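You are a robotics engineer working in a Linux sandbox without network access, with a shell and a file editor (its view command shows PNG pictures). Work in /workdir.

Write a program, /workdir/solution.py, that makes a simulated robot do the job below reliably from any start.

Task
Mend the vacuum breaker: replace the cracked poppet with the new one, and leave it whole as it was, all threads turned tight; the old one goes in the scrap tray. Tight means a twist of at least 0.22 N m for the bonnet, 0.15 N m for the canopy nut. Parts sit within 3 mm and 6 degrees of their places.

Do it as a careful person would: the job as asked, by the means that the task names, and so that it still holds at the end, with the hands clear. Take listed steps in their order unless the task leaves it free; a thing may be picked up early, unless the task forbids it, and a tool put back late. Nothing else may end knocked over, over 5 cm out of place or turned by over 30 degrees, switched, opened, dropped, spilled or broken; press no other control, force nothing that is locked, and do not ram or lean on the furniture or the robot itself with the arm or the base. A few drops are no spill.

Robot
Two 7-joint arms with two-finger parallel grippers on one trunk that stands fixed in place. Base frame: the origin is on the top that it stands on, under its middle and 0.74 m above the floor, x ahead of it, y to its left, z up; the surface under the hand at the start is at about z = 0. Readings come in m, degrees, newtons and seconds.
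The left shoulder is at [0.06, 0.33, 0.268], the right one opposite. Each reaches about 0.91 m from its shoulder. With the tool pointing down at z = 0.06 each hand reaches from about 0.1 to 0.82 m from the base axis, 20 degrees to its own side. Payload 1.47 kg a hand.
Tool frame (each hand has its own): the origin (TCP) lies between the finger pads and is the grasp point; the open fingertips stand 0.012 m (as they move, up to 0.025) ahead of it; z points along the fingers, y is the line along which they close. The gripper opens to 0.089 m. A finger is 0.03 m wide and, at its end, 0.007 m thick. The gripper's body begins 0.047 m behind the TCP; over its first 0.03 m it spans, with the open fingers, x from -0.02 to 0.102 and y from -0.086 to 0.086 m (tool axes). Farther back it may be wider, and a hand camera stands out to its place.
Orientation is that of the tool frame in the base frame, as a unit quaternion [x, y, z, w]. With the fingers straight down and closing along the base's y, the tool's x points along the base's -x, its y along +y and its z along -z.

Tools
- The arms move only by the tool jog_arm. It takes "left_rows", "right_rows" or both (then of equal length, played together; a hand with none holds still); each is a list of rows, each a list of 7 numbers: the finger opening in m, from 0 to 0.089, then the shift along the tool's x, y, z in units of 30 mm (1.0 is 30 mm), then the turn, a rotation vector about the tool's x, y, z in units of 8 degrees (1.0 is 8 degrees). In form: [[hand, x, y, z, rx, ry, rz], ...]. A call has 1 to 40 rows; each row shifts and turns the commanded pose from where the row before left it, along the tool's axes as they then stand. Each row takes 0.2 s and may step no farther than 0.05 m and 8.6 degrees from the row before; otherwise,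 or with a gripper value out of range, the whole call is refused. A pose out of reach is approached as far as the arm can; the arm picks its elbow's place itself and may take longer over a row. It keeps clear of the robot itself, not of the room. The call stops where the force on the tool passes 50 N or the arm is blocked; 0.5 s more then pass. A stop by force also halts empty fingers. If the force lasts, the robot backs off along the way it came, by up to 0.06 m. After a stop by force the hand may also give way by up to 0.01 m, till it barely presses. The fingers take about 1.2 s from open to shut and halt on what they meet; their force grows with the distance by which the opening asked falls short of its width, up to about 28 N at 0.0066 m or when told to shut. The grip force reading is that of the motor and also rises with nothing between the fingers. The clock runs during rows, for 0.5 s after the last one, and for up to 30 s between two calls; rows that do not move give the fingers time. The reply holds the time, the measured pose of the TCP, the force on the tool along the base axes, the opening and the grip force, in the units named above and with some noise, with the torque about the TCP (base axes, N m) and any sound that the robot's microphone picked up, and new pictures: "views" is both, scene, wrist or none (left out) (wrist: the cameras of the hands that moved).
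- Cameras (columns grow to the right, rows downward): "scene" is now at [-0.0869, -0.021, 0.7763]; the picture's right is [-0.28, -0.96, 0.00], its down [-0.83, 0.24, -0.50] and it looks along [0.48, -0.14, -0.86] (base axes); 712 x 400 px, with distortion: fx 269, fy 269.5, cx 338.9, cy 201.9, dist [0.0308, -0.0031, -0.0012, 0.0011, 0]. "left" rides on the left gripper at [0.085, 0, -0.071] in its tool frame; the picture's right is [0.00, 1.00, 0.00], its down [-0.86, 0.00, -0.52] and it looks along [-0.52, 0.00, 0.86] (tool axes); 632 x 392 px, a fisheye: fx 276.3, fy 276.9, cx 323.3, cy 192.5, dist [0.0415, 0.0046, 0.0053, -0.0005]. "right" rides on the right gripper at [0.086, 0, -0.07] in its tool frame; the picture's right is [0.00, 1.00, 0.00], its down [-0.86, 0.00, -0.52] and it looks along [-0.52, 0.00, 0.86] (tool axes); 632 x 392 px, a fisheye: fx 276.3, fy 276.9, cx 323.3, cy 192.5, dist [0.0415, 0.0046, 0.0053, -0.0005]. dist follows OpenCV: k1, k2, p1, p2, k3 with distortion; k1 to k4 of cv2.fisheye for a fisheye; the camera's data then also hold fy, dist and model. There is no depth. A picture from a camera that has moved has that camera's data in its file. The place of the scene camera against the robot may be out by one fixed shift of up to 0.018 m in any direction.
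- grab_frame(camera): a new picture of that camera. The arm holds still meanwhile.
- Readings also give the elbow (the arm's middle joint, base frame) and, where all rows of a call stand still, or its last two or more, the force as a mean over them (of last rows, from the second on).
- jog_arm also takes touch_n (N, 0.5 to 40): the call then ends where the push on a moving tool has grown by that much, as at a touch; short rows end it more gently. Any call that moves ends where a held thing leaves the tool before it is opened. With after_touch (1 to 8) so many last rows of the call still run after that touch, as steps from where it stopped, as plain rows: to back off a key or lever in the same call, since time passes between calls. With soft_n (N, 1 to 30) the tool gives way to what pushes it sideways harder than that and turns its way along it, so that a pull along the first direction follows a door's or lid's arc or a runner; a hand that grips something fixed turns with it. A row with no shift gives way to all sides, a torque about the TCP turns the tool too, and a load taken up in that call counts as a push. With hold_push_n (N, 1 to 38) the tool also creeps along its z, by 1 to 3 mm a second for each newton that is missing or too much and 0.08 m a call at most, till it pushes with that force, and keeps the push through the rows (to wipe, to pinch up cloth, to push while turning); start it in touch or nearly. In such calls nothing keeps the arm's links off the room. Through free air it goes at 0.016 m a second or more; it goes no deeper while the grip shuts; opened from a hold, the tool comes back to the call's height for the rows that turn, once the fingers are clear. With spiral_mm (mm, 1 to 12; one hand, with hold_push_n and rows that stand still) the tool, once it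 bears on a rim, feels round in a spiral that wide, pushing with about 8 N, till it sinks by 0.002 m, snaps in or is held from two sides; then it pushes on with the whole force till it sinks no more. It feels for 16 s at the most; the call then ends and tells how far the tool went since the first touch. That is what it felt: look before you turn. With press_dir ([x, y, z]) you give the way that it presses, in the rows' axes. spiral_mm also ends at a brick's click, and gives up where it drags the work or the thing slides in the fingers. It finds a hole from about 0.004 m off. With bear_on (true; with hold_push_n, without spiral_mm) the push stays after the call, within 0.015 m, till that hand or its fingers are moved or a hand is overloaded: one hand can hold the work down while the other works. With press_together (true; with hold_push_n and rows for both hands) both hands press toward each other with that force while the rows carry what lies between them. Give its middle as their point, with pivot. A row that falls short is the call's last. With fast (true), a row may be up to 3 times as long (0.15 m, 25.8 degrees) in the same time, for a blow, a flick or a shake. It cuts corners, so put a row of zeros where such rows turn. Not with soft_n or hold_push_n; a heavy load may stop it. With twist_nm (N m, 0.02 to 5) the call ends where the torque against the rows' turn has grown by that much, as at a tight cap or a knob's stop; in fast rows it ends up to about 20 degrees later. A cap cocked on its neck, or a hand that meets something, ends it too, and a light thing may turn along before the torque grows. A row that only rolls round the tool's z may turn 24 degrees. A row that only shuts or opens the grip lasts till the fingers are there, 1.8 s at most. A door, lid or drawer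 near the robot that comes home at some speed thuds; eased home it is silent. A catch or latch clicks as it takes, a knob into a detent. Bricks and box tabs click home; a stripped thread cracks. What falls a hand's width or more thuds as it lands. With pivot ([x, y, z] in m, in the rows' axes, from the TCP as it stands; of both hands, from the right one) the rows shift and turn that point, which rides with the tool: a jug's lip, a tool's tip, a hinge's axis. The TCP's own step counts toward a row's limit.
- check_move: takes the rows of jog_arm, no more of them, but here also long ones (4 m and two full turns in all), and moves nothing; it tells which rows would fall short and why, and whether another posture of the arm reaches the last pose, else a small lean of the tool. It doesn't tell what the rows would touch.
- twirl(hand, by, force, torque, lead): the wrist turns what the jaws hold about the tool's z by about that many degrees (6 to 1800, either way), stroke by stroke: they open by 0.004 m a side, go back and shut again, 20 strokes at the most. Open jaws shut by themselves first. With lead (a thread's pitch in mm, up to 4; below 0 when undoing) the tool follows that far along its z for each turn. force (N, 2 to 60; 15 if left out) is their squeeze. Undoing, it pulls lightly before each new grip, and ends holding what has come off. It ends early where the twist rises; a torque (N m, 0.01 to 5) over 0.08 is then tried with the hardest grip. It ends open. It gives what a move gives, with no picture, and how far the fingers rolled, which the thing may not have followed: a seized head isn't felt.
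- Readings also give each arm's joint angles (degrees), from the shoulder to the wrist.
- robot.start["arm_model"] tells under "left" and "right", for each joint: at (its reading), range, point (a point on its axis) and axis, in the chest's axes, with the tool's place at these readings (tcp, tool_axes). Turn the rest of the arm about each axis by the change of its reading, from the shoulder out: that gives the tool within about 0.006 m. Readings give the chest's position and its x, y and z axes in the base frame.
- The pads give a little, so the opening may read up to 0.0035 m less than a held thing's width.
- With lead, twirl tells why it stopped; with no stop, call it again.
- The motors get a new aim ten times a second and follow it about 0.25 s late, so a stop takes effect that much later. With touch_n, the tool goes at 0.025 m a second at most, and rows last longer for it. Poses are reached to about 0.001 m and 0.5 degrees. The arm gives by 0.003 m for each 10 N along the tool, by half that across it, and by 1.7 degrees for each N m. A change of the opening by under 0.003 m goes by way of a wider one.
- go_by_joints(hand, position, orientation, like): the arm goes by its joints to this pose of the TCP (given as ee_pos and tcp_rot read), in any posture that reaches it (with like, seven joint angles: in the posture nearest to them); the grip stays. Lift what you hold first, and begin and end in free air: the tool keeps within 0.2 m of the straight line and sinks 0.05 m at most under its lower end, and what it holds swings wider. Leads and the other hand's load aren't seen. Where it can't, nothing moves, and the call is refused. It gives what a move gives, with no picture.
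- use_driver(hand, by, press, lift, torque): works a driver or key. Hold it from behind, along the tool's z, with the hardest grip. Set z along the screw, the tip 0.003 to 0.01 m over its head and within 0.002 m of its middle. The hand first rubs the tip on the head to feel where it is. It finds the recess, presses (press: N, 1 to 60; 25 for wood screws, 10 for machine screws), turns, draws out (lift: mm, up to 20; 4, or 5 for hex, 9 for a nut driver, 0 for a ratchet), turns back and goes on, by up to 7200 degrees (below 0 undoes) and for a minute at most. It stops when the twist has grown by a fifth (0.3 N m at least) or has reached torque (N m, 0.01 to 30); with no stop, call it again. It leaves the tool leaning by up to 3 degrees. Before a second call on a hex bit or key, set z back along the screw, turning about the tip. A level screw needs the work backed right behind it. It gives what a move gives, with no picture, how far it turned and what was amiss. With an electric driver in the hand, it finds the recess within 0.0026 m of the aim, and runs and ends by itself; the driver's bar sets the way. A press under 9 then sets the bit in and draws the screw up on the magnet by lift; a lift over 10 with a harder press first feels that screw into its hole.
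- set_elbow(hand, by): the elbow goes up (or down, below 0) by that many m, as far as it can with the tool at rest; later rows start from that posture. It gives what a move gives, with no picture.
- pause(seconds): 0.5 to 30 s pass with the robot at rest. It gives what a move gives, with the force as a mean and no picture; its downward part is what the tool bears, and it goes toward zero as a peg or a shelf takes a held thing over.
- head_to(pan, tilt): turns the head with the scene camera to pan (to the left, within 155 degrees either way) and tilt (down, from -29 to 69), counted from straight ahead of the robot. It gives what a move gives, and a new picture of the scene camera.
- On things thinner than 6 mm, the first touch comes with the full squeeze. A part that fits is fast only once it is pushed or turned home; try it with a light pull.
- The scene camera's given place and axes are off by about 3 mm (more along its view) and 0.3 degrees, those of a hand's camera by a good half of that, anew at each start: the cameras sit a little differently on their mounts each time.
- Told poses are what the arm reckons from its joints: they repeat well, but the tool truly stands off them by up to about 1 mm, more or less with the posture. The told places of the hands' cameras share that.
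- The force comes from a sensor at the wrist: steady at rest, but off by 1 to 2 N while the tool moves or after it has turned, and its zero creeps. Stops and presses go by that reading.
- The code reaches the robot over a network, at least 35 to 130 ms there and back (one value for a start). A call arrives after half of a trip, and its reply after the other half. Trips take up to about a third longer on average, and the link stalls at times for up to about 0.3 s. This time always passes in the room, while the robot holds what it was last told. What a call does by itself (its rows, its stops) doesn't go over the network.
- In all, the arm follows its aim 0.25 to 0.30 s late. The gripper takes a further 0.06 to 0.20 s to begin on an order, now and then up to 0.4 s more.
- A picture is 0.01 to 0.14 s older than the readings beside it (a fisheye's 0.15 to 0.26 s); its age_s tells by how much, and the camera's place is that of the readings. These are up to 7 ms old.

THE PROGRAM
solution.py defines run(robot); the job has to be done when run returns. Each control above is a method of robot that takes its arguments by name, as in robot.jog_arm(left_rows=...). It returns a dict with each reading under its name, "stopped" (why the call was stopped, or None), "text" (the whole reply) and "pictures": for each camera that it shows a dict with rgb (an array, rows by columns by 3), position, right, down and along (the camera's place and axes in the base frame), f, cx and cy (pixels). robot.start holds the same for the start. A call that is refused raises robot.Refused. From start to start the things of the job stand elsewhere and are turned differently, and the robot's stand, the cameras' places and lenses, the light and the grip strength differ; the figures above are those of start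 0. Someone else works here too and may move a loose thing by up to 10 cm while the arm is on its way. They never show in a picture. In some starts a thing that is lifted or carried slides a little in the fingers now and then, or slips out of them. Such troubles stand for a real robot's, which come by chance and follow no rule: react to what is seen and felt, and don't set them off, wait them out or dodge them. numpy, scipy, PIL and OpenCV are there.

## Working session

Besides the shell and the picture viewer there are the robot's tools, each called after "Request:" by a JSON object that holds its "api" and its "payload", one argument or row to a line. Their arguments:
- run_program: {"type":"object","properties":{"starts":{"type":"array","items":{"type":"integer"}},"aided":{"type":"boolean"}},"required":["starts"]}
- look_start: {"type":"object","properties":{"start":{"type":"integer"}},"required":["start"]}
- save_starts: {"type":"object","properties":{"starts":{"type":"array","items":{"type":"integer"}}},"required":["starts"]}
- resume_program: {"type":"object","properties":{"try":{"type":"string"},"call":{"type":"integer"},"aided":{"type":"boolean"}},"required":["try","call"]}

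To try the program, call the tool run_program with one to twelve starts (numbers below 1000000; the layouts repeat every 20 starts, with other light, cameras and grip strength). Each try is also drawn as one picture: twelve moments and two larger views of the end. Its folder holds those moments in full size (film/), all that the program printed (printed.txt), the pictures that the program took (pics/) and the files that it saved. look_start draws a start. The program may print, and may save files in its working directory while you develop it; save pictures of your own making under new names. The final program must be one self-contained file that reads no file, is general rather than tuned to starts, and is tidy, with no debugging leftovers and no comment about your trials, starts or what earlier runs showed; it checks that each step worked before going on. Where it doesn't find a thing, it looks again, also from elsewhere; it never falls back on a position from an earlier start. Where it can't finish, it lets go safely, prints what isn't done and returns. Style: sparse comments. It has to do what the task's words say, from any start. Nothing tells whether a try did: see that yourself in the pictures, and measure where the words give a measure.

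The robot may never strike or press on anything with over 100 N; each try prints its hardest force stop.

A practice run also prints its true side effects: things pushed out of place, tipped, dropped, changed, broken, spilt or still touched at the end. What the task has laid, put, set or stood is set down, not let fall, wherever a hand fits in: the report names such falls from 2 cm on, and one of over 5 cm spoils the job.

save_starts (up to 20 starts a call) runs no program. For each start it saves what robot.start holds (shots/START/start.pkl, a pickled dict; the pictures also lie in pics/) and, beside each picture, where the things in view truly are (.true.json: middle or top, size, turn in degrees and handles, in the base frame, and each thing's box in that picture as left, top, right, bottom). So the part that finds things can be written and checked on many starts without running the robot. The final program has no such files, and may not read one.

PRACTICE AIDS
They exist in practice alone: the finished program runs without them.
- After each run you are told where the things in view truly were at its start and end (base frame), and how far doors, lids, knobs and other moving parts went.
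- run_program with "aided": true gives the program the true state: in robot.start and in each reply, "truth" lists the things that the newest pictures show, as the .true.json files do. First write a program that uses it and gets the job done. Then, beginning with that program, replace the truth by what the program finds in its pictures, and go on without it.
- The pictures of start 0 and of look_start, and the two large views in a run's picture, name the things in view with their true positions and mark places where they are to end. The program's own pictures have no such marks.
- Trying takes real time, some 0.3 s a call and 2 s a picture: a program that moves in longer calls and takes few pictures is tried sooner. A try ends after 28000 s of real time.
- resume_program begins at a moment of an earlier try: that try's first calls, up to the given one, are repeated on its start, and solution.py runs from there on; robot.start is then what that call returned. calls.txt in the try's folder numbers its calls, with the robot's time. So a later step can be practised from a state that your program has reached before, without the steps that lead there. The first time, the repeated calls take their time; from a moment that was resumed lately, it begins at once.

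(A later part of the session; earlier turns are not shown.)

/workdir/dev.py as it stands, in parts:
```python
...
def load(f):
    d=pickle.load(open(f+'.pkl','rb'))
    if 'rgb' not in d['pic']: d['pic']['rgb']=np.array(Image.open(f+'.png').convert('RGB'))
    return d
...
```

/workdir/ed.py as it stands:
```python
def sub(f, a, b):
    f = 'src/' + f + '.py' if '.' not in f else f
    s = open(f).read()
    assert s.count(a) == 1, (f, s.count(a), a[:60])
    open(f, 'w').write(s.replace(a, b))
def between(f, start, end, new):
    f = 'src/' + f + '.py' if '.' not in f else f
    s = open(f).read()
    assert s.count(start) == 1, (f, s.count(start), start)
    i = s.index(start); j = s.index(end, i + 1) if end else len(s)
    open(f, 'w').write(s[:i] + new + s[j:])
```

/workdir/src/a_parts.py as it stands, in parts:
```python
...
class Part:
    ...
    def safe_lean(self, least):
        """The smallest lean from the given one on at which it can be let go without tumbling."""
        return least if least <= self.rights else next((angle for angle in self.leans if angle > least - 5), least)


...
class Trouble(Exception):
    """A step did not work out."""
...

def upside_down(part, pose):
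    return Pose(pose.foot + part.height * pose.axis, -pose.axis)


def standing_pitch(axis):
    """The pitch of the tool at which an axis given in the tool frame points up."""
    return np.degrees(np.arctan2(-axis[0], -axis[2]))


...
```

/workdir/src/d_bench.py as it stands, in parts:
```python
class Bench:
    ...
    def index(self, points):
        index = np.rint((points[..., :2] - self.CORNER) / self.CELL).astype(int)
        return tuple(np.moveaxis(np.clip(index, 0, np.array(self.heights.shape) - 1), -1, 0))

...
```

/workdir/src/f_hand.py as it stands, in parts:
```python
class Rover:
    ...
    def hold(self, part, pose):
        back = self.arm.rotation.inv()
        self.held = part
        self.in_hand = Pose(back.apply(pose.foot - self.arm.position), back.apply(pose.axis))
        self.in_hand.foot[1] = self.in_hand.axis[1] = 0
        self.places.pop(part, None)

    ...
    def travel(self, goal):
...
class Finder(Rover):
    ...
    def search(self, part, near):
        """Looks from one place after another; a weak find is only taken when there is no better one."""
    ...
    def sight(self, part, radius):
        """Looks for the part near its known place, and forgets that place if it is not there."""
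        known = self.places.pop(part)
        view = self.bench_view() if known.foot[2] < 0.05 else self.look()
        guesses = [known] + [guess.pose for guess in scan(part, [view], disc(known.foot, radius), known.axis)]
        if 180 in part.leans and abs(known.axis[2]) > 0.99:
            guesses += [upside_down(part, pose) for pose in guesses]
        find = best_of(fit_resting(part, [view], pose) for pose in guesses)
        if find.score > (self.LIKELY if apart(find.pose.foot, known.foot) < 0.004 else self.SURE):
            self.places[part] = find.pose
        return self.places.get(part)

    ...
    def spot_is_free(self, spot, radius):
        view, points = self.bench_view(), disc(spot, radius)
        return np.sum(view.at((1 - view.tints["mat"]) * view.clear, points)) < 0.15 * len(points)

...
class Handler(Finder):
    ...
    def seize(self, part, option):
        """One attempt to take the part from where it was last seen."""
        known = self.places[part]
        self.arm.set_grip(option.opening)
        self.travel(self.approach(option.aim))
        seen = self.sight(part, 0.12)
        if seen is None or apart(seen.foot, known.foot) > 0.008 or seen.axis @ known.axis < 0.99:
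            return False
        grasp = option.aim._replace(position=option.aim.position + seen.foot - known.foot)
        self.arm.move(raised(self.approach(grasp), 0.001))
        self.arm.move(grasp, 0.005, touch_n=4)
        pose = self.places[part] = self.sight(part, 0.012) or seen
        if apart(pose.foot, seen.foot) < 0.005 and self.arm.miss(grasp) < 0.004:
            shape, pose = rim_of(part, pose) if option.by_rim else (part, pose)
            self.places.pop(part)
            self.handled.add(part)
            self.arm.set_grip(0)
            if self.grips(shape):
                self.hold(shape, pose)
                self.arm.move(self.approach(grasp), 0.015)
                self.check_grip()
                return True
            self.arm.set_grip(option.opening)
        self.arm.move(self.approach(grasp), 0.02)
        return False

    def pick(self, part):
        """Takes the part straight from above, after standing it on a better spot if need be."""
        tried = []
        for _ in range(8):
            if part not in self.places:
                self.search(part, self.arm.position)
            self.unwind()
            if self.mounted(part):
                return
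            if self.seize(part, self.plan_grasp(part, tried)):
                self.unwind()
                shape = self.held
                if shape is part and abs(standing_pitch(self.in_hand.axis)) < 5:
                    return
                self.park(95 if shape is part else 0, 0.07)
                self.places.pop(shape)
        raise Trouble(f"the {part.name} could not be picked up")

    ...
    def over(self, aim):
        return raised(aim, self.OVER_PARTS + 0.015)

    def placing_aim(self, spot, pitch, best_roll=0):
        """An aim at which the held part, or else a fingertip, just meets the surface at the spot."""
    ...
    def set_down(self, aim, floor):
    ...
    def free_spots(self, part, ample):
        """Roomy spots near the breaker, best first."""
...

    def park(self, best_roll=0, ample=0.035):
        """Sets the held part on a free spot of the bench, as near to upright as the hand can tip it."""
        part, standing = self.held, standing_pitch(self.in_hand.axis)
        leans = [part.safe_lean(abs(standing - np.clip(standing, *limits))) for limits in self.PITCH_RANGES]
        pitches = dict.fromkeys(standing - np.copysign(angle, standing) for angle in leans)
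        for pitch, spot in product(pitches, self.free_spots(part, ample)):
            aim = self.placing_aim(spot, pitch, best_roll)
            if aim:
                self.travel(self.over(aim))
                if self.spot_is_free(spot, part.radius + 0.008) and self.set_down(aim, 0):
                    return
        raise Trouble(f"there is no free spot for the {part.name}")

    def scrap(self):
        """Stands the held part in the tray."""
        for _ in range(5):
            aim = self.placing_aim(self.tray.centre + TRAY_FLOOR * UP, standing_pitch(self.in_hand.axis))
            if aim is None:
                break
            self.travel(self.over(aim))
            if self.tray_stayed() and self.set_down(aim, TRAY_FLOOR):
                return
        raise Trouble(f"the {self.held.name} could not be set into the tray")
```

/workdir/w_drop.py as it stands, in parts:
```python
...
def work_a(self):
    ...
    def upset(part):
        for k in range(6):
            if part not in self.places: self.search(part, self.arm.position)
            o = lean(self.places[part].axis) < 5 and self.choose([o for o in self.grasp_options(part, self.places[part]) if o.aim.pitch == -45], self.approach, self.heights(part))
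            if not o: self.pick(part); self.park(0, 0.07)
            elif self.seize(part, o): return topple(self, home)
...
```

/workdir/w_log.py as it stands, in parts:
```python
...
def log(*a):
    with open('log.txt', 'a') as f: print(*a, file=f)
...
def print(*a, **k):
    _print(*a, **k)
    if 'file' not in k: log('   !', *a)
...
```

Request:
{"api": "run_program", "payload": {
  "starts": [2,5,9,13],
  "aided": true
}}

```text
start 2: the program ran to its end; ended at 977 s after 504 calls; force stops 0; side effects: none; picture: runs/030_start2/film.png
truly, at the start (base frame, m): new poppet middle [0.206, -0.2, 0.029], turned 27.0 degrees; canopy middle [0.37, -0.073, 0.14], turned -90.0 degrees; canopy nut middle [0.37, -0.073, 0.167], turned -90.0 degrees; scrap top [0.23, -0.023, 0.004], turned -90.0 degrees; faucet handle middle [0.375, 0.092, 0.017], turned -90.0 degrees; leaflet middle [0.572, -0.248, 0.133], turned -86.0 degrees; blue cartridge middle [0.295, 0.092, 0.025], turned -90.0 degrees; red button middle [0.375, 0.167, 0.008], turned -90.0 degrees; spout cap middle [0.45, 0.162, 0.01], turned -90.0 degrees; bonnet nut middle [0.295, 0.167, 0.011], turned -90.0 degrees; handle flange middle [0.215, 0.092, 0.019], turned -90.0 degrees; scrap tray middle [0.23, -0.023, 0.014], turned -90.0 degrees; seat seal middle [0.215, 0.167, 0.005], turned -90.0 degrees
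truly, at the end (base frame, m): new poppet middle [0.206, -0.2, 0.029], turned 27.0 degrees; canopy middle [0.37, -0.073, 0.14], turned -90.0 degrees; bonnet middle [0.37, -0.073, 0.139], turned -90.0 degrees; canopy nut middle [0.275, -0.131, 0.008], turned 57.0 degrees; scrap top [0.232, -0.024, 0.004], turned -90.0 degrees; scrap tray middle [0.232, -0.024, 0.014], turned -90.0 degrees; blue cartridge middle [0.295, 0.092, 0.025], turned -90.0 degrees; handle flange middle [0.215, 0.092, 0.019], turned -90.0 degrees; faucet handle middle [0.375, 0.092, 0.017], turned -90.0 degrees; leaflet middle [0.572, -0.248, 0.133], turned -86.0 degrees; bonnet nut middle [0.295, 0.167, 0.011], turned -90.0 degrees; seat seal middle [0.215, 0.167, 0.005], turned -90.0 degrees; red button middle [0.375, 0.167, 0.008], turned -90.0 degrees; spout cap middle [0.45, 0.162, 0.01], turned -90.0 degrees

start 5: the program ran to its end; ended at 1501 s after 789 calls; force stops 0; side effects: none; picture: runs/030_start5/film.png
truly, at the start (base frame, m): new poppet middle [0.157, -0.196, 0.029], turned -112.0 degrees; canopy middle [0.32, -0.073, 0.14], turned -90.0 degrees; bonnet middle [0.32, -0.073, 0.139], turned -90.0 degrees; canopy nut middle [0.32, -0.073, 0.167], turned -90.0 degrees; scrap top [0.169, -0.069, 0.004], turned -179.0 degrees; leaflet middle [0.526, -0.227, 0.133], turned -91.0 degrees; faucet handle middle [0.325, 0.092, 0.017], turned -90.0 degrees; spout cap middle [0.4, 0.162, 0.01], turned -90.0 degrees; red button middle [0.325, 0.167, 0.008], turned -90.0 degrees; blue cartridge middle [0.245, 0.092, 0.025], turned -90.0 degrees
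truly, at the end (base frame, m): new poppet middle [0.157, -0.196, 0.029], turned -112.0 degrees; canopy middle [0.32, -0.073, 0.14], turned -90.0 degrees; bonnet middle [0.32, -0.073, 0.139], turned -90.0 degrees; canopy nut middle [0.249, -0.261, 0.008], turned 18.0 degrees; scrap top [0.169, -0.069, 0.004], turned -179.0 degrees; faucet handle middle [0.325, 0.092, 0.017], turned -90.0 degrees; red button middle [0.325, 0.167, 0.008], turned -90.0 degrees; blue cartridge middle [0.245, 0.092, 0.025], turned -90.0 degrees; bonnet nut middle [0.245, 0.167, 0.011], turned -90.0 degrees; spout cap middle [0.4, 0.162, 0.01], turned -90.0 degrees; handle flange middle [0.165, 0.092, 0.019], turned -90.0 degrees; seat seal middle [0.165, 0.167, 0.005], turned -90.0 degrees; swivel spout middle [0.185, 0.34, 0.053], turned 0.0 degrees; scrap tray middle [0.169, -0.069, 0.014], turned -179.0 degrees; leaflet middle [0.541, 0.367, 0.133], turned -90.0 degrees; spout rest middle [0.185, 0.377, 0.025], turned -90.0 degrees
                                                   ^^^^^^^^^^^^^^^^^^^^^^
<run_path>.Halt: watchdog

start 9: the program ran to its end; ended at 1093 s after 581 calls; force stops 0; side effects: none; picture: runs/030_start9/film.png
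truly, at the start (base frame, m): new poppet middle [0.377, 0.017, 0.029], turned 30.0 degrees; canopy middle [0.37, -0.073, 0.14], turned -90.0 degrees; canopy nut middle [0.37, -0.073, 0.167], turned -90.0 degrees; scrap top [0.262, -0.021, 0.004], turned -125.0 degrees; faucet handle middle [0.375, 0.092, 0.017], turned -90.0 degrees; leaflet middle [0.569, -0.261, 0.133], turned -88.0 degrees; blue cartridge middle [0.295, 0.092, 0.025], turned -90.0 degrees; red button middle [0.375, 0.167, 0.008], turned -90.0 degrees
truly, at the end (base frame, m): new poppet middle [0.377, 0.017, 0.029], turned 30.0 degrees; canopy middle [0.37, -0.073, 0.14], turned -90.0 degrees; bonnet middle [0.37, -0.073, 0.139], turned -90.0 degrees; canopy nut middle [0.28, -0.14, 0.008], turned -66.0 degrees; scrap top [0.262, -0.021, 0.004], turned -125.0 degrees; scrap tray middle [0.262, -0.021, 0.014], turned -125.0 degrees; blue cartridge middle [0.295, 0.092, 0.025], turned -90.0 degrees; handle flange middle [0.215, 0.092, 0.019], turned -90.0 degrees; faucet handle middle [0.375, 0.092, 0.017], turned -90.0 degrees; leaflet middle [0.569, -0.261, 0.133], turned -88.0 degrees; bonnet nut middle [0.295, 0.167, 0.011], turned -90.0 degrees; seat seal middle [0.215, 0.167, 0.005], turned -90.0 degrees; red button middle [0.375, 0.167, 0.008], turned -90.0 degrees; spout cap middle [0.45, 0.162, 0.01], turned -90.0 degrees
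Trying again: the canopy nut is not in the fingers.
Trying again: the canopy nut is not in the fingers.
Trying again: the canopy nut is not in the fingers.
Trying again: the canopy nut is not in the fingers.

start 13: the program ran to its end; ended at 1138 s after 556 calls; force stops 0; side effects: none; picture: runs/030_start13/film.png
truly, at the start (base frame, m): new poppet middle [0.284, -0.131, 0.029], turned -47.0 degrees; canopy middle [0.37, -0.073, 0.14], turned -90.0 degrees; bonnet middle [0.37, -0.073, 0.139], turned -90.0 degrees; canopy nut middle [0.37, -0.073, 0.167], turned -90.0 degrees; scrap top [0.173, -0.125, 0.004], turned -77.0 degrees; faucet handle middle [0.375, 0.092, 0.017], turned -90.0 degrees; leaflet middle [0.538, -0.178, 0.133], turned -87.0 degrees; blue cartridge middle [0.295, 0.092, 0.025], turned -90.0 degrees; red button middle [0.375, 0.167, 0.008], turned -90.0 degrees; spout cap middle [0.45, 0.162, 0.01], turned -90.0 degrees; handle flange middle [0.215, 0.092, 0.019], turned -90.0 degrees; bonnet nut middle [0.295, 0.167, 0.011], turned -90.0 degrees
truly, at the end (base frame, m): new poppet middle [0.284, -0.131, 0.029], turned -47.0 degrees; canopy middle [0.371, -0.073, 0.14], turned -87.0 degrees; bonnet middle [0.37, -0.073, 0.139], turned -90.0 degrees; canopy nut middle [0.276, -0.011, 0.008], turned 33.0 degrees; scrap top [0.173, -0.125, 0.004], turned -77.0 degrees; blue cartridge middle [0.295, 0.092, 0.025], turned -90.0 degrees; handle flange middle [0.215, 0.092, 0.019], turned -90.0 degrees; faucet handle middle [0.375, 0.092, 0.017], turned -90.0 degrees; scrap tray middle [0.173, -0.125, 0.014], turned -77.0 degrees; bonnet nut middle [0.295, 0.167, 0.011], turned -90.0 degrees; seat seal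 middle [0.215, 0.167, 0.005], turned -90.0 degrees; red button middle [0.375, 0.167, 0.008], turned -90.0 degrees; leaflet middle [0.538, -0.178, 0.133], turned -87.0 degrees; spout cap middle [0.45, 0.162, 0.01], turned -90.0 degrees; swivel spout middle [0.235, 0.34, 0.053], turned 0.0 degrees
Trying again: the hand cannot get at the canopy nut.
```

```bash
cd /workdir; cat > ev4.sh <<'E'
#!/bin/bash
# compact digest: finds as lean/true tilt, grasps as pitch, placings as pitch
for d in "$@"; do echo "== $d"; python3 - $d <<'P'
import sys,re
out=''
for l in open(sys.argv[1]+'/log.txt'):
    l=l.strip().replace('np.float64','').replace('np.int64','')
    num=lambda s:[float(x) for x in re.findall(r'-?\d+\.?\d*(?:e-?\d+)?',s)]
    if l.startswith('! DROPPED'): out+='\nDROP'+l[l.index('['):].replace(' ','')+' '
    elif l.startswith('! RECOV'): out+='OK %ds t%d '%tuple(num(l)[1:])
    elif l.startswith('!'): out+='!'+l[2:].replace('Trying again: ','').replace('the ','')[:60]+' '
    elif l.startswith('# bench_fits') and 'NONE' not in l:
        m=re.search(r'lean (\d+)(?: err \[([^]]*)\] tilt (\d+))? s(\S+)',l); e=max(map(abs,num(m[2] or '0')))
        out+=('C' if 'close' in l else 'F')+f'{m[1]}/{m[3]}:{m[4][1:]}'+(f'~{e:.0f}mm' if e>3 else '')+' '
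    elif l.startswith('# perched'): out+='top:'+re.search(r' s(\S+)',l)[1][1:]+' '
    elif l.startswith('# plan_grasp'): n=num(l); out+=f'g{n[4]:.0f}({n[6]:.0f})'+('rim' if 'True' in l else '')+' '
    elif l.startswith('# placing_aim') and 'None' not in l: n=num(l); out+=f'p{n[3]:.0f}'+(f'@{n[0]:.2f},{n[1]:.2f} ' if n[3] else ' ')
    elif l.startswith('# sight') and 'NONE' in l: out+='unseen '
    elif l.startswith('# reset_posture'): out+='RESET '
print(out)
P
done
E
chmod +x ev4.sh; ./ev4.sh runs/030*
```

```text
== runs/030_start13
F0/0:.69 p0 g0(4) g0(6) g15(8) p15@0.28,-0.25 F0/0:.72 C0/0:.73 g0(0) 
DROP[0.26,0.001,0.015]90 F90/90:.24 C90/90:.50 g0(5) p-58@0.25,0.01 F0/0:.68 C0/0:.71 g0(1) OK 120s t0 
DROP[0.267,0.004,0.008]0 F0/0:.70 C0/0:.71 g0(1) OK 53s t0 
DROP[0.306,0.029,0.008]180 F180/180:.59 C180/180:.59 g-45(21) p45@0.10,0.15 F90/90:.30 C90/90:.32 F180/90:.29~239mm F90/90:.18~327mm top:.05 F180/90:.34~240mm F90/90:.25~334mm C180/90:.15~329mm F90/90:.41 C90/90:.33 F90/90:.21~303mm !hand cannot get at canopy nut. F180/90:.30~307mm top:.06 F180/90:.26~238mm F90/90:.22~300mm top:.04 C90/90:.28~318mm F180/90:.34~240mm F90/90:.27~333mm C180/90:.15~328mm F90/90:.42 C90/90:.31 F180/90:.28~307mm RESET g15(9) p47@0.10,0.15 F0/0:.69 C0/0:.69 g0(1) OK 618s t0 p0 p0 
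== runs/030_start2
F0/0:.55 p0 g0(4) 
DROP[0.289,-0.233,0.008]0 F0/0:.73 C0/0:.73 g0(0) OK 51s t0 
DROP[0.298,-0.183,0.008]180 F180/180:.60 C180/180:.63 g30(20) p-60@0.10,0.10 F0/0:.69 C0/0:.69 g0(0) OK 127s t0 
DROP[0.372,-0.247,0.008]180 F180/180:.59 C180/180:.63 g30(16) p-60@0.10,0.10 F0/0:.68 C0/0:.72 RESET g0(0) OK 134s t1 
DROP[0.292,-0.218,0.008]0 F0/0:.71 C0/0:.72 g0(1) OK 51s t0 
DROP[0.311,-0.222,0.008]0 F0/0:.69 C0/0:.72 g0(1) OK 52s t0 
DROP[0.27,-0.226,0.008]0 F0/0:.73 C0/0:.73 g0(1) OK 52s t0 
DROP[0.303,-0.284,0.008]180 F180/180:.63 C180/180:.62 g30(22) p-60@0.10,0.10 F90/90:.38 C90/90:.53 g0(4) p-58@0.10,0.10 F0/0:.69 C0/0:.69 g0(1) OK 202s t0 p0 
== runs/030_start5
F0/0:.63 p0 g0(2) 
DROP[0.288,-0.23,0.008]0 F0/0:.67 C0/0:.71 g0(1) OK 54s t0 
DROP[0.241,-0.278,0.008]180 F180/180:.59 C180/180:.60 RESET g30(18) unseen F180/180:.50 C180/180:.53 g0(25) RESET p0 F180/180:.56 C180/180:.58 RESET g0(24) p0 F180/180:.58 C180/180:.57 F180/180:.44 C180/180:.58 F180/180:.47 top:.06 C180/180:.58 F180/180:.56 C180/180:.58 F180/180:.53 C180/180:.57 F90/180:.20~244mm F180/180:.27~239mm RESET g0(25) RESET p0 F180/180:.58 C180/180:.57 F180/180:.47 C180/180:.59 F180/180:.47 top:.07 C180/180:.60 F180/180:.59 C180/180:.59 F180/180:.54 C180/180:.58 F180/180:.26~241mm F180/180:.25~239mm g0(25) RESET p0 F180/180:.54 C180/180:.58 F180/180:.45 C180/180:.58 F180/180:.48 top:.06 C180/180:.57 F180/180:.56 C180/180:.58 F180/180:.53 C180/180:.58 F180/180:.24~240mm F90/180:.13~145mm RESET g0(25) p0 F180/180:.56 C180/180:.57 F180/180:.43 C180/180:.56 F180/180:.49 top:.06 C180/180:.57 F180/180:.56 C180/180:.58 F180/180:.53 C180/180:.59 F90/180:.20~246mm C180/180:.24~238mm !                                                   ^^^^^^^^^ 
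== runs/030_start9
F0/0:.64 p0 g0(2) !canopy nut is not in fingers. F0/0:.68 C0/0:.70 g0(1) 
DROP[0.271,-0.192,0.008]180 F180/180:.61 C180/180:.62 RESET g30(16) p-60@0.16,-0.12 F90/90:.43 C90/90:.55 g0(4) !canopy nut is not in fingers. F90/90:.33 C90/90:.47 RESET g0(4) p-58@0.16,-0.12 F0/0:.71 C0/0:.71 g0(0) !canopy nut is not in fingers. F180/180:.59 C180/180:.62 RESET g-45(16) g0(1) g30(16) unseen F180/180:.59 g-45(16) p45@0.20,-0.15 !canopy nut is not in fingers. F180/180:.61 C180/180:.61 g30(16) p-60@0.16,-0.12 F90/90:.43 C90/90:.50 F90/90:.41 C90/90:.52 F90/90:.39 top:.05 C90/90:.51 F90/90:.27~4mm C90/90:.50 F90/90:.45 C90/90:.49 F90/90:.30 C90/90:.51 F90/90:.20~252mm C90/90:.26~262mm RESET g0(4) p-58@0.16,-0.12 F0/0:.70 C0/0:.71 g0(1) OK 807s t0 p0 
```

```bash
cd /workdir && for s in 5 9; do grep -B1 '# sight' runs/030_start$s/log.txt | grep -v '^--' | sed -E 's/ q7.*//; s/work_c\S*//; s/canopy nut//; s/cpu.*//' | paste - - | tr -s ' \t' ' ' | grep -E 'NONE|lean 0 .*tilt 180|lean 180 .*tilt 0' | cut -c1-220; done
```

```text
167 321.8 nut [0.2429, -0.2762, 0.0302] # sight NONE truth ([0.237, -0.214, 0.008], 180) (0.01 c0.00 e0.09 [ 0.244 -0.275 0.015] l180) 
302 580.2 nut [0.2038, -0.1981, 0.1006] # sight mid [ 0.1298 -0.1685 0.0075] lean 0 err [ 1.8 -0.5 -0.5] tilt 180 (0.65 c0.84 e0.66 [ 0.13 -0.169 0. ] l0) 
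312 599.2 nut [0.1316, -0.1684, 0.0307] # sight NONE truth ([0.153, -0.231, 0.008], 180) (0.01 c-0.00 e0.08 [ 0.127 -0.164 0.015] l180) 
```

```bash
cd /workdir && python3 - <<'E'
from ed import *
sub('f_hand','''        if 180 in part.leans and abs(known.axis[2]) > 0.99:
            guesses += [upside_down(part, pose) for pose in guesses]
''','')
between('a_parts','def upside_down','def standing_pitch','')
sub('a_parts','''        return least if least <= self.rights else next((angle for angle in self.leans if angle > least - 5), least)
''','''        if least <= self.rights:
            return least
        return max(least, next((angle for angle in self.leans if angle > least - 18), 0))
''')
sub('f_hand','''                self.hold(shape, pose)
''','''                self.found[part].clear()
                self.hold(shape, pose)
''')
between('f_hand','    def park(self','    def scrap(','''    def park(self, regrip=False):
        """Sets the held part on a free spot of the bench, as near to upright as the hand can tip it."""
        part, standing = self.held, standing_pitch(self.in_hand.axis)
        leans = [part.safe_lean(abs(standing - np.clip(standing, *limits))) for limits in self.PITCH_RANGES]
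        spots = list(self.free_spots(part, 0.07 if regrip else 0.035))
        if regrip and (abs(standing) > part.rights or part not in self.handled):
            spots.sort(key=lambda spot: self.placing_aim(spot, self.PITCH_RANGES[0][0]) is None)
        for angle, spot in product(dict.fromkeys(leans), spots):
            aim = self.placing_aim(spot, standing - np.copysign(angle, standing), 95 if angle else 0)
            if aim:
                self.travel(self.over(aim))
                if self.spot_is_free(spot, part.radius + 0.008) and self.set_down(aim, 0):
                    return
        raise Trouble(f"there is no free spot for the {part.name}")

''')
sub('f_hand','self.park(95 if shape is part else 0, 0.07)','self.park(regrip=True)')
s=open('w_drop.py').read().replace('self.park(0, 0.07)','self.park(True)'); open('w_drop.py','w').write(s)
E
grep -n 'handled' src/*.py | cut -c1-150; sed -n '/def pick/,/could not be picked/p' src/f_hand.py
```

```text
src/f_hand.py:20:        self.handled = set()
src/f_hand.py:170:        """The part standing on the bench or, once handled, lying on it; less likely where something else is."""
src/f_hand.py:183:        for foot, axis in fallen_poses(part) if part in self.handled else ():
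src/f_hand.py:192:        for find in ranked(finds)[:3] if part in self.handled else ():
src/f_hand.py:221:                if part in self.handled and apart(self.arm.position, self.breaker) < 0.1:
src/f_hand.py:224:                if part in self.handled and find.score > self.FAINT and find.pose.foot[2] < 0.06:
src/f_hand.py:358:            self.handled.add(part)
src/f_hand.py:444:        if regrip and (abs(standing) > part.rights or part not in self.handled):
src/g_job.py:90:            if part in self.handled:
src/g_job.py:120:        self.handled.add(part)
src/g_job.py:183:        if self.mounted(part) or part not in self.handled:
    def pick(self, part):
        """Takes the part straight from above, after standing it on a better spot if need be."""
        tried = []
        for _ in range(8):
            if part not in self.places:
                self.search(part, self.arm.position)
            self.unwind()
            if self.mounted(part):
                return
            if self.seize(part, self.plan_grasp(part, tried)):
                self.unwind()
                shape = self.held
                if shape is part and abs(standing_pitch(self.in_hand.axis)) < 5:
                    return
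                self.park(regrip=True)
                self.places.pop(shape)
        raise Trouble(f"the {part.name} could not be picked up")
```

```bash
cd /workdir && python3 - <<'E'
from ed import *
sub('f_hand','        if regrip and (abs(standing) > part.rights or part not in self.handled):\n','        if regrip:\n')
E
(cat src/*.py w_log.py; echo "MODE='c'; PART=None"; cat w_drop.py) > solution.py && python3 -c "import solution"; python3 - <<'E'
import pickle
for s in range(20):
    st=pickle.load(open(f'/workdir/shots/{s}/start.pkl','rb')); print(s,('NUT','BON','NEW')[int(abs(st['left_ee_pos'][0])*1e4)%3],end='; ')
E
```

```text
0 BON; 1 NUT; 2 BON; 3 NUT; 4 NUT; 5 NEW; 6 BON; 7 BON; 8 NUT; 9 NUT; 10 BON; 11 BON; 12 NEW; 13 NEW; 14 NUT; 15 NUT; 16 BON; 17 NUT; 18 NUT; 19 NUT; 
```

Request:
{"api": "run_program", "payload": {
  "starts": [0,2,7,16,5,12,13,1,4,19],
  "aided": true
}}

```text
start 0: the program ran to its end; ended at 504 s after 264 calls; force stops 0; side effects: none; picture: runs/031_start0/film.png
truly, at the start (base frame, m): new poppet middle [0.144, -0.197, 0.029], turned 83.0 degrees; canopy middle [0.42, -0.173, 0.14], turned -90.0 degrees; canopy nut middle [0.42, -0.173, 0.167], turned -90.0 degrees; scrap top [0.307, -0.138, 0.004], turned 58.0 degrees; handle flange middle [0.265, -0.008, 0.019], turned -90.0 degrees; blue cartridge middle [0.345, -0.008, 0.025], turned -90.0 degrees; faucet handle middle [0.425, -0.008, 0.017], turned -90.0 degrees; bonnet nut middle [0.345, 0.067, 0.011], turned -90.0 degrees; scrap tray middle [0.307, -0.138, 0.014], turned 58.0 degrees; seat seal middle [0.265, 0.067, 0.005], turned -90.0 degrees; red button middle [0.425, 0.067, 0.008], turned -90.0 degrees; spout cap middle [0.5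, 0.062, 0.01], turned -90.0 degrees; swivel spout middle [0.285, 0.24, 0.053], turned 0.0 degrees
truly, at the end (base frame, m): new poppet middle [0.144, -0.197, 0.029], turned 83.0 degrees; canopy middle [0.194, -0.081, 0.019], turned -108.0 degrees; bonnet middle [0.181, 0.269, 0.023], turned -47.0 degrees; canopy nut middle [0.28, -0.246, 0.008], turned -152.0 degrees; cracked poppet middle [0.42, -0.173, 0.104], turned -90.0 degrees; scrap top [0.307, -0.138, 0.004], turned 58.0 degrees; scrap tray middle [0.307, -0.138, 0.014], turned 58.0 degrees; blue cartridge middle [0.345, -0.008, 0.025], turned -90.0 degrees; faucet handle middle [0.425, -0.008, 0.017], turned -90.0 degrees; handle flange middle [0.265, -0.008, 0.019], turned -90.0 degrees; bonnet nut middle [0.345, 0.067, 0.011], turned -90.0 degrees; red button middle [0.425, 0.067, 0.008], turned -90.0 degrees; seat seal middle [0.265, 0.067, 0.005], turned -90.0 degrees; spout cap middle [0.5, 0.062, 0.01], turned -90.0 degrees; leaflet middle [0.607, -0.33, 0.133], turned -84.0 degrees; swivel spout middle [0.285, 0.24, 0.053], turned 0.0 degrees
Trying again: the bonnet is not in the fingers.
Trying again: the bonnet is not in the fingers.
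Trying again: the arm fell short.
Trying again: the arm fell short.
Trying again: the arm fell short.
in travel
    raise Trouble(stopped or "the arm fell short")
<run_path>.Trouble: the arm fell short

start 2: the program ran to its end; ended at 1505 s after 600 calls; force stops 0; side effects: none; picture: runs/031_start2/film.png
truly, at the start (base frame, m): new poppet middle [0.206, -0.2, 0.029], turned 27.0 degrees; canopy middle [0.37, -0.073, 0.14], turned -90.0 degrees; canopy nut middle [0.37, -0.073, 0.167], turned -90.0 degrees; scrap top [0.23, -0.023, 0.004], turned -90.0 degrees; faucet handle middle [0.375, 0.092, 0.017], turned -90.0 degrees; leaflet middle [0.572, -0.248, 0.133], turned -86.0 degrees; blue cartridge middle [0.295, 0.092, 0.025], turned -90.0 degrees; red button middle [0.375, 0.167, 0.008], turned -90.0 degrees; spout cap middle [0.45, 0.162, 0.01], turned -90.0 degrees; bonnet nut middle [0.295, 0.167, 0.011], turned -90.0 degrees; handle flange middle [0.215, 0.092, 0.019], turned -90.0 degrees; scrap tray middle [0.23, -0.023, 0.014], turned -90.0 degrees; seat seal middle [0.215, 0.167, 0.005], turned -90.0 degrees
truly, at the end (base frame, m): new poppet middle [0.206, -0.2, 0.029], turned 27.0 degrees; canopy middle [0.296, -0.245, 0.019], turned -106.0 degrees; bonnet middle [0.19, -0.136, 0.034], turned 109.0 degrees; canopy nut middle [0.276, -0.13, 0.008], turned 130.0 degrees; cracked poppet middle [0.37, -0.073, 0.104], turned -90.0 degrees; scrap top [0.23, -0.023, 0.004], turned -90.0 degrees; scrap tray middle [0.23, -0.023, 0.014], turned -90.0 degrees; handle flange middle [0.215, 0.092, 0.019], turned -90.0 degrees; blue cartridge middle [0.295, 0.092, 0.025], turned -90.0 degrees; faucet handle middle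 [0.375, 0.092, 0.017], turned -90.0 degrees; seat seal middle [0.215, 0.167, 0.005], turned -90.0 degrees; bonnet nut middle [0.295, 0.167, 0.011], turned -90.0 degrees; leaflet middle [0.572, -0.248, 0.133], turned -86.0 degrees; red button middle [0.375, 0.167, 0.008], turned -90.0 degrees; spout cap middle [0.45, 0.162, 0.01], turned -90.0 degrees
Trying again: the bonnet was not found.
Trying again: the bonnet was not found.
Trying again: the bonnet was not found.
                                                   ^^^^^^^^^^^^^^^^^^^^^^
<run_path>.Halt: watchdog

start 7: the program ran to its end; ended at 961 s after 486 calls; force stops 0; side effects: none; picture: runs/031_start7/film.png
truly, at the start (base frame, m): new poppet middle [0.245, -0.295, 0.029], turned -170.0 degrees; canopy middle [0.42, -0.173, 0.14], turned -90.0 degrees; canopy nut middle [0.42, -0.173, 0.167], turned -90.0 degrees; scrap top [0.28, -0.123, 0.004], turned -90.0 degrees; faucet handle middle [0.425, -0.008, 0.017], turned -90.0 degrees; blue cartridge middle [0.345, -0.008, 0.025], turned -90.0 degrees; bonnet nut middle [0.345, 0.067, 0.011], turned -90.0 degrees; red button middle [0.425, 0.067, 0.008], turned -90.0 degrees; handle flange middle [0.265, -0.008, 0.019], turned -90.0 degrees; spout cap middle [0.5, 0.062, 0.01], turned -90.0 degrees; seat seal middle [0.265, 0.067, 0.005], turned -90.0 degrees; scrap tray middle [0.28, -0.123, 0.014], turned -90.0 degrees; leaflet middle [0.638, -0.274, 0.133], turned -92.0 degrees; swivel spout middle [0.285, 0.24, 0.053], turned 0.0 degrees
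truly, at the end (base frame, m): new poppet middle [0.245, -0.295, 0.029], turned -170.0 degrees; canopy middle [0.155, -0.152, 0.019], turned -115.0 degrees; bonnet middle [0.379, -0.064, 0.034], turned -136.0 degrees; canopy nut middle [0.324, -0.231, 0.008], turned 146.0 degrees; cracked poppet middle [0.42, -0.173, 0.104], turned -90.0 degrees; scrap top [0.28, -0.123, 0.004], turned -90.0 degrees; faucet handle middle [0.425, -0.008, 0.017], turned -90.0 degrees; blue cartridge middle [0.345, -0.008, 0.025], turned -90.0 degrees; handle flange middle [0.265, -0.008, 0.019], turned -90.0 degrees; scrap tray middle [0.28, -0.123, 0.014], turned -90.0 degrees; bonnet nut middle [0.345, 0.067, 0.011], turned -90.0 degrees; red button middle [0.425, 0.067, 0.008], turned -90.0 degrees; spout cap middle [0.5, 0.062, 0.01], turned -90.0 degrees; seat seal middle [0.265, 0.067, 0.005], turned -90.0 degrees; leaflet middle [0.638, -0.274, 0.133], turned -92.0 degrees; swivel spout middle [0.285, 0.241, 0.053], turned 0.0 degrees

start 16: the program ran to its end; ended at 1163 s after 626 calls; force stops 0; side effects: none; picture: runs/031_start16/film.png
truly, at the start (base frame, m): new poppet middle [0.128, -0.204, 0.029], turned -99.0 degrees; canopy middle [0.37, -0.073, 0.14], turned -90.0 degrees; bonnet middle [0.37, -0.073, 0.139], turned -90.0 degrees; canopy nut middle [0.37, -0.073, 0.167], turned -90.0 degrees; scrap top [0.23, -0.023, 0.004], turned -90.0 degrees; leaflet middle [0.563, -0.132, 0.133], turned -86.0 degrees; scrap tray middle [0.23, -0.023, 0.014], turned -90.0 degrees; faucet handle middle [0.375, 0.092, 0.017], turned -90.0 degrees; spout cap middle [0.45, 0.162, 0.01], turned -90.0 degrees
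truly, at the end (base frame, m): new poppet middle [0.128, -0.204, 0.029], turned -99.0 degrees; canopy middle [0.272, -0.226, 0.019], turned -110.0 degrees; bonnet middle [0.195, -0.145, 0.034], turned 135.0 degrees; canopy nut middle [0.276, -0.129, 0.008], turned 123.0 degrees; cracked poppet middle [0.37, -0.073, 0.104], turned -90.0 degrees; scrap top [0.23, -0.023, 0.004], turned -90.0 degrees; scrap tray middle [0.23, -0.023, 0.014], turned -90.0 degrees; handle flange middle [0.215, 0.092, 0.019], turned -90.0 degrees; blue cartridge middle [0.295, 0.092, 0.025], turned -90.0 degrees; faucet handle middle [0.375, 0.092, 0.017], turned -90.0 degrees; leaflet middle [0.563, -0.132, 0.133], turned -86.0 degrees; seat seal middle [0.215, 0.167, 0.005], turned -90.0 degrees; bonnet nut middle [0.295, 0.167, 0.011], turned -90.0 degrees
Trying again: the bonnet is not in the fingers.
Trying again: the bonnet is not in the fingers.

start 5: the program ran to its end; ended at 1355 s after 634 calls; force stops 0; side effects: none; picture: runs/031_start5/film.png
truly, at the start (base frame, m): new poppet middle [0.157, -0.196, 0.029], turned -112.0 degrees; canopy middle [0.32, -0.073, 0.14], turned -90.0 degrees; bonnet middle [0.32, -0.073, 0.139], turned -90.0 degrees; canopy nut middle [0.32, -0.073, 0.167], turned -90.0 degrees; scrap top [0.169, -0.069, 0.004], turned -179.0 degrees; leaflet middle [0.526, -0.227, 0.133], turned -91.0 degrees; faucet handle middle [0.325, 0.092, 0.017], turned -90.0 degrees; spout cap middle [0.4, 0.162, 0.01], turned -90.0 degrees; red button middle [0.325, 0.167, 0.008], turned -90.0 degrees; blue cartridge middle [0.245, 0.092, 0.025], turned -90.0 degrees
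truly, at the end (base frame, m): new poppet middle [0.292, -0.16, 0.018], turned -93.0 degrees; canopy middle [0.32, -0.073, 0.14], turned -90.0 degrees; bonnet middle [0.32, -0.073, 0.139], turned -90.0 degrees; canopy nut middle [0.32, -0.073, 0.167], turned -90.0 degrees; scrap top [0.169, -0.069, 0.004], turned -179.0 degrees; scrap tray middle [0.169, -0.069, 0.014], turned -179.0 degrees; handle flange middle [0.165, 0.092, 0.019], turned -90.0 degrees; blue cartridge middle [0.245, 0.092, 0.025], turned -90.0 degrees; seat seal middle [0.165, 0.167, 0.005], turned -90.0 degrees; faucet handle middle [0.325, 0.092, 0.017], turned -90.0 degrees; bonnet nut middle [0.245, 0.167, 0.011], turned -90.0 degrees; red button middle [0.325, 0.167, 0.008], turned -90.0 degrees; spout cap middle [0.4, 0.162, 0.01], turned -90.0 degrees
Trying again: the hand cannot get at the new poppet.
Trying again: the hand cannot get at the new poppet.
Trying again: the new poppet was not found.
Trying again: the new poppet was not found.
FAILED 0 the new poppet was not found

start 12: the program ran to its end; ended at 1307 s after 606 calls; force stops 0; side effects: none; picture: runs/031_start12/film.png
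truly, at the start (base frame, m): new poppet middle [0.2, -0.19, 0.029], turned 147.0 degrees; canopy middle [0.37, -0.073, 0.14], turned -90.0 degrees; bonnet middle [0.37, -0.073, 0.139], turned -90.0 degrees; canopy nut middle [0.37, -0.073, 0.167], turned -90.0 degrees; scrap top [0.23, -0.023, 0.004], turned -90.0 degrees; faucet handle middle [0.375, 0.092, 0.017], turned -90.0 degrees; blue cartridge middle [0.295, 0.092, 0.025], turned -90.0 degrees; red button middle [0.375, 0.167, 0.008], turned -90.0 degrees; spout cap middle [0.45, 0.162, 0.01], turned -90.0 degrees; leaflet middle [0.587, -0.242, 0.133], turned -93.0 degrees; bonnet nut middle [0.295, 0.167, 0.011], turned -90.0 degrees; handle flange middle [0.215, 0.092, 0.019], turned -90.0 degrees; scrap tray middle [0.23, -0.023, 0.014], turned -90.0 degrees; seat seal middle [0.215, 0.167, 0.005], turned -90.0 degrees; swivel spout middle [0.235, 0.34, 0.053], turned 0.0 degrees; leaflet middle [0.591, 0.367, 0.133], turned -90.0 degrees
truly, at the end (base frame, m): new poppet middle [0.302, -0.1, 0.015], turned 10.0 degrees; canopy middle [0.37, -0.073, 0.14], turned -90.0 degrees; canopy nut middle [0.37, -0.073, 0.167], turned -90.0 degrees; scrap top [0.23, -0.023, 0.004], turned -90.0 degrees; faucet handle middle [0.375, 0.092, 0.017], turned -90.0 degrees; scrap tray middle [0.23, -0.023, 0.014], turned -90.0 degrees; blue cartridge middle [0.295, 0.092, 0.025], turned -90.0 degrees; leaflet middle [0.587, -0.242, 0.133], turned -93.0 degrees; handle flange middle [0.215, 0.092, 0.019], turned -90.0 degrees; red button middle [0.375, 0.167, 0.008], turned -90.0 degrees; bonnet nut middle [0.295, 0.167, 0.011], turned -90.0 degrees; spout cap middle [0.45, 0.162, 0.01], turned -90.0 degrees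; seat seal middle [0.215, 0.167, 0.005], turned -90.0 degrees
Trying again: the hand cannot get at the new poppet.
Trying again: the hand cannot get at the new poppet.
Trying again: the hand cannot get at the new poppet.
Trying again: the hand cannot get at the new poppet.
FAILED 3 the hand cannot get at the new poppet

start 13: the program ran to its end; ended at 989 s after 572 calls; force stops 0; side effects: none; picture: runs/031_start13/film.png
truly, at the start (base frame, m): new poppet middle [0.284, -0.131, 0.029], turned -47.0 degrees; canopy middle [0.37, -0.073, 0.14], turned -90.0 degrees; bonnet middle [0.37, -0.073, 0.139], turned -90.0 degrees; canopy nut middle [0.37, -0.073, 0.167], turned -90.0 degrees; scrap top [0.173, -0.125, 0.004], turned -77.0 degrees; faucet handle middle [0.375, 0.092, 0.017], turned -90.0 degrees; leaflet middle [0.538, -0.178, 0.133], turned -87.0 degrees; blue cartridge middle [0.295, 0.092, 0.025], turned -90.0 degrees; red button middle [0.375, 0.167, 0.008], turned -90.0 degrees; spout cap middle [0.45, 0.162, 0.01], turned -90.0 degrees; handle flange middle [0.215, 0.092, 0.019], turned -90.0 degrees; bonnet nut middle [0.295, 0.167, 0.011], turned -90.0 degrees
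truly, at the end (base frame, m): new poppet middle [0.265, -0.04, 0.029], turned 146.0 degrees; canopy middle [0.37, -0.073, 0.14], turned -90.0 degrees; bonnet middle [0.37, -0.073, 0.139], turned -90.0 degrees; canopy nut middle [0.37, -0.073, 0.167], turned -90.0 degrees; scrap top [0.173, -0.125, 0.004], turned -77.0 degrees; handle flange middle [0.215, 0.092, 0.019], turned -90.0 degrees; blue cartridge middle [0.295, 0.093, 0.025], turned -88.0 degrees; scrap tray middle [0.173, -0.125, 0.014], turned -77.0 degrees; faucet handle middle [0.375, 0.092, 0.017], turned -90.0 degrees; bonnet nut middle [0.295, 0.167, 0.011], turned -90.0 degrees; seat seal middle [0.215, 0.167, 0.005], turned -90.0 degrees; leaflet middle [0.538, -0.178, 0.133], turned -87.0 degrees; red button middle [0.375, 0.167, 0.008], turned -90.0 degrees; spout cap middle [0.45, 0.162, 0.01], turned -90.0 degrees; swivel spout middle [0.235, 0.34, 0.053], turned 0.0 degrees
Trying again: it found no way there; nothing moved.
Trying again: it found no way there; nothing moved.
Trying again: the arm fell short.

start 1: the program ran to its end; ended at 721 s after 494 calls; force stops 0; side effects: none; picture: runs/031_start1/film.png
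truly, at the start (base frame, m): new poppet middle [0.23, -0.234, 0.029], turned -163.0 degrees; canopy middle [0.42, -0.073, 0.14], turned -90.0 degrees; bonnet middle [0.42, -0.073, 0.139], turned -90.0 degrees; canopy nut middle [0.42, -0.073, 0.167], turned -90.0 degrees; scrap top [0.25, -0.053, 0.004], turned -175.0 degrees; faucet handle middle [0.425, 0.092, 0.017], turned -90.0 degrees; blue cartridge middle [0.345, 0.092, 0.025], turned -90.0 degrees; spout cap middle [0.5, 0.162, 0.01], turned -90.0 degrees; red button middle [0.425, 0.167, 0.008], turned -90.0 degrees; bonnet nut middle [0.345, 0.167, 0.011], turned -90.0 degrees; scrap tray middle [0.25, -0.053, 0.014], turned -175.0 degrees; leaflet middle [0.619, -0.184, 0.133], turned -84.0 degrees; handle flange middle [0.265, 0.092, 0.019], turned -90.0 degrees; seat seal middle [0.265, 0.167, 0.005], turned -90.0 degrees
truly, at the end (base frame, m): new poppet middle [0.23, -0.234, 0.029], turned -163.0 degrees; canopy middle [0.421, -0.073, 0.14], turned -81.0 degrees; canopy nut middle [0.327, -0.09, 0.008], turned 25.0 degrees; scrap top [0.248, -0.051, 0.004], turned -174.0 degrees; scrap tray middle [0.248, -0.051, 0.014], turned -174.0 degrees; blue cartridge middle [0.345, 0.092, 0.025], turned -90.0 degrees; handle flange middle [0.265, 0.092, 0.019], turned -90.0 degrees; faucet handle middle [0.425, 0.092, 0.017], turned -90.0 degrees; leaflet middle [0.619, -0.184, 0.133], turned -84.0 degrees; bonnet nut middle [0.345, 0.167, 0.011], turned -90.0 degrees; seat seal middle [0.265, 0.167, 0.005], turned -90.0 degrees; red button middle [0.425, 0.167, 0.008], turned -90.0 degrees; spout cap middle [0.5, 0.162, 0.01], turned -90.0 degrees
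Trying again: the canopy nut could not be picked up.
Trying again: the canopy nut could not be picked up.
Trying again: the canopy nut could not be picked up.
Trying again: the canopy nut could not be picked up.
FAILED 2 the canopy nut could not be picked up

start 4: the program ran to its end; ended at 1500 s after 827 calls; force stops 0; side effects: none; picture: runs/031_start4/film.png
truly, at the start (base frame, m): new poppet middle [0.438, -0.078, 0.029], turned -21.0 degrees; canopy middle [0.37, -0.073, 0.14], turned -90.0 degrees; bonnet middle [0.37, -0.073, 0.139], turned -90.0 degrees; canopy nut middle [0.37, -0.073, 0.167], turned -90.0 degrees; scrap top [0.216, -0.042, 0.004], turned 151.0 degrees; faucet handle middle [0.375, 0.092, 0.017], turned -90.0 degrees; blue cartridge middle [0.295, 0.092, 0.025], turned -90.0 degrees; red button middle [0.375, 0.167, 0.008], turned -90.0 degrees; spout cap middle [0.45, 0.162, 0.01], turned -90.0 degrees; bonnet nut middle [0.295, 0.167, 0.011], turned -90.0 degrees; leaflet middle [0.591, -0.263, 0.133], turned -87.0 degrees; handle flange middle [0.215, 0.092, 0.019], turned -90.0 degrees; seat seal middle [0.215, 0.167, 0.005], turned -90.0 degrees; scrap tray middle [0.216, -0.042, 0.014], turned 151.0 degrees; swivel spout middle [0.235, 0.34, 0.053], turned 0.0 degrees
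truly, at the end (base frame, m): new poppet middle [0.438, -0.078, 0.029], turned -21.0 degrees; canopy middle [0.37, -0.073, 0.14], turned -90.0 degrees; bonnet middle [0.37, -0.073, 0.139], turned -90.0 degrees; canopy nut middle [0.162, -0.161, 0.008], turned -18.0 degrees; scrap top [0.216, -0.042, 0.004], turned 151.0 degrees; scrap tray middle [0.216, -0.042, 0.014], turned 151.0 degrees; handle flange middle [0.215, 0.092, 0.019], turned -90.0 degrees; blue cartridge middle [0.295, 0.092, 0.025], turned -90.0 degrees; faucet handle middle [0.375, 0.092, 0.017], turned -90.0 degrees; seat seal middle [0.215, 0.167, 0.005], turned -90.0 degrees; bonnet nut middle [0.295, 0.167, 0.011], turned -90.0 degrees; red button middle [0.375, 0.167, 0.008], turned -90.0 degrees; leaflet middle [0.591, -0.263, 0.133], turned -87.0 degrees; spout cap middle [0.45, 0.162, 0.01], turned -90.0 degrees
Trying again: the canopy nut is not in the fingers.
Trying again: the canopy nut is not in the fingers.
Trying again: the canopy nut is not in the fingers.
Trying again: the canopy nut is not in the fingers.
                                                   ^^^^^^^^^^^^^^^^^^^^^^
<run_path>.Halt: watchdog

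start 19: the program ran to its end; ended at 1076 s after 736 calls; force stops 0; side effects: none; picture: runs/031_start19/film.png
truly, at the start (base frame, m): new poppet middle [0.215, -0.247, 0.029], turned -132.0 degrees; canopy middle [0.37, -0.073, 0.14], turned -90.0 degrees; bonnet middle [0.37, -0.073, 0.139], turned -90.0 degrees; canopy nut middle [0.37, -0.073, 0.167], turned -90.0 degrees; scrap top [0.251, -0.097, 0.004], turned -36.0 degrees; faucet handle middle [0.375, 0.092, 0.017], turned -90.0 degrees; blue cartridge middle [0.295, 0.092, 0.025], turned -90.0 degrees; red button middle [0.375, 0.167, 0.008], turned -90.0 degrees; spout cap middle [0.45, 0.162, 0.01], turned -90.0 degrees; bonnet nut middle [0.295, 0.167, 0.011], turned -90.0 degrees; handle flange middle [0.215, 0.092, 0.019], turned -90.0 degrees; leaflet middle [0.569, -0.245, 0.133], turned -95.0 degrees; scrap tray middle [0.251, -0.097, 0.014], turned -36.0 degrees; seat seal middle [0.215, 0.167, 0.005], turned -90.0 degrees; swivel spout middle [0.235, 0.34, 0.053], turned 0.0 degrees; leaflet middle [0.591, 0.367, 0.133], turned -90.0 degrees
truly, at the end (base frame, m): new poppet middle [0.215, -0.247, 0.029], turned -132.0 degrees; canopy middle [0.37, -0.073, 0.14], turned -90.0 degrees; bonnet middle [0.37, -0.073, 0.139], turned -90.0 degrees; canopy nut middle [0.335, 0.034, 0.008], turned 161.0 degrees; scrap top [0.251, -0.098, 0.004], turned -36.0 degrees; faucet handle middle [0.375, 0.092, 0.017], turned -90.0 degrees; blue cartridge middle [0.295, 0.092, 0.025], turned -90.0 degrees; handle flange middle [0.215, 0.092, 0.019], turned -90.0 degrees; bonnet nut middle [0.295, 0.167, 0.011], turned -90.0 degrees; red button middle [0.375, 0.167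, 0.008], turned -90.0 degrees; scrap tray middle [0.251, -0.098, 0.014], turned -36.0 degrees; spout cap middle [0.45, 0.162, 0.01], turned -90.0 degrees; seat seal middle [0.215, 0.167, 0.005], turned -90.0 degrees; swivel spout middle [0.235, 0.34, 0.053], turned 0.0 degrees; leaflet middle [0.569, -0.245, 0.133], turned -95.0 degrees; spout rest middle [0.235, 0.377, 0.025], turned -90.0 degrees
```

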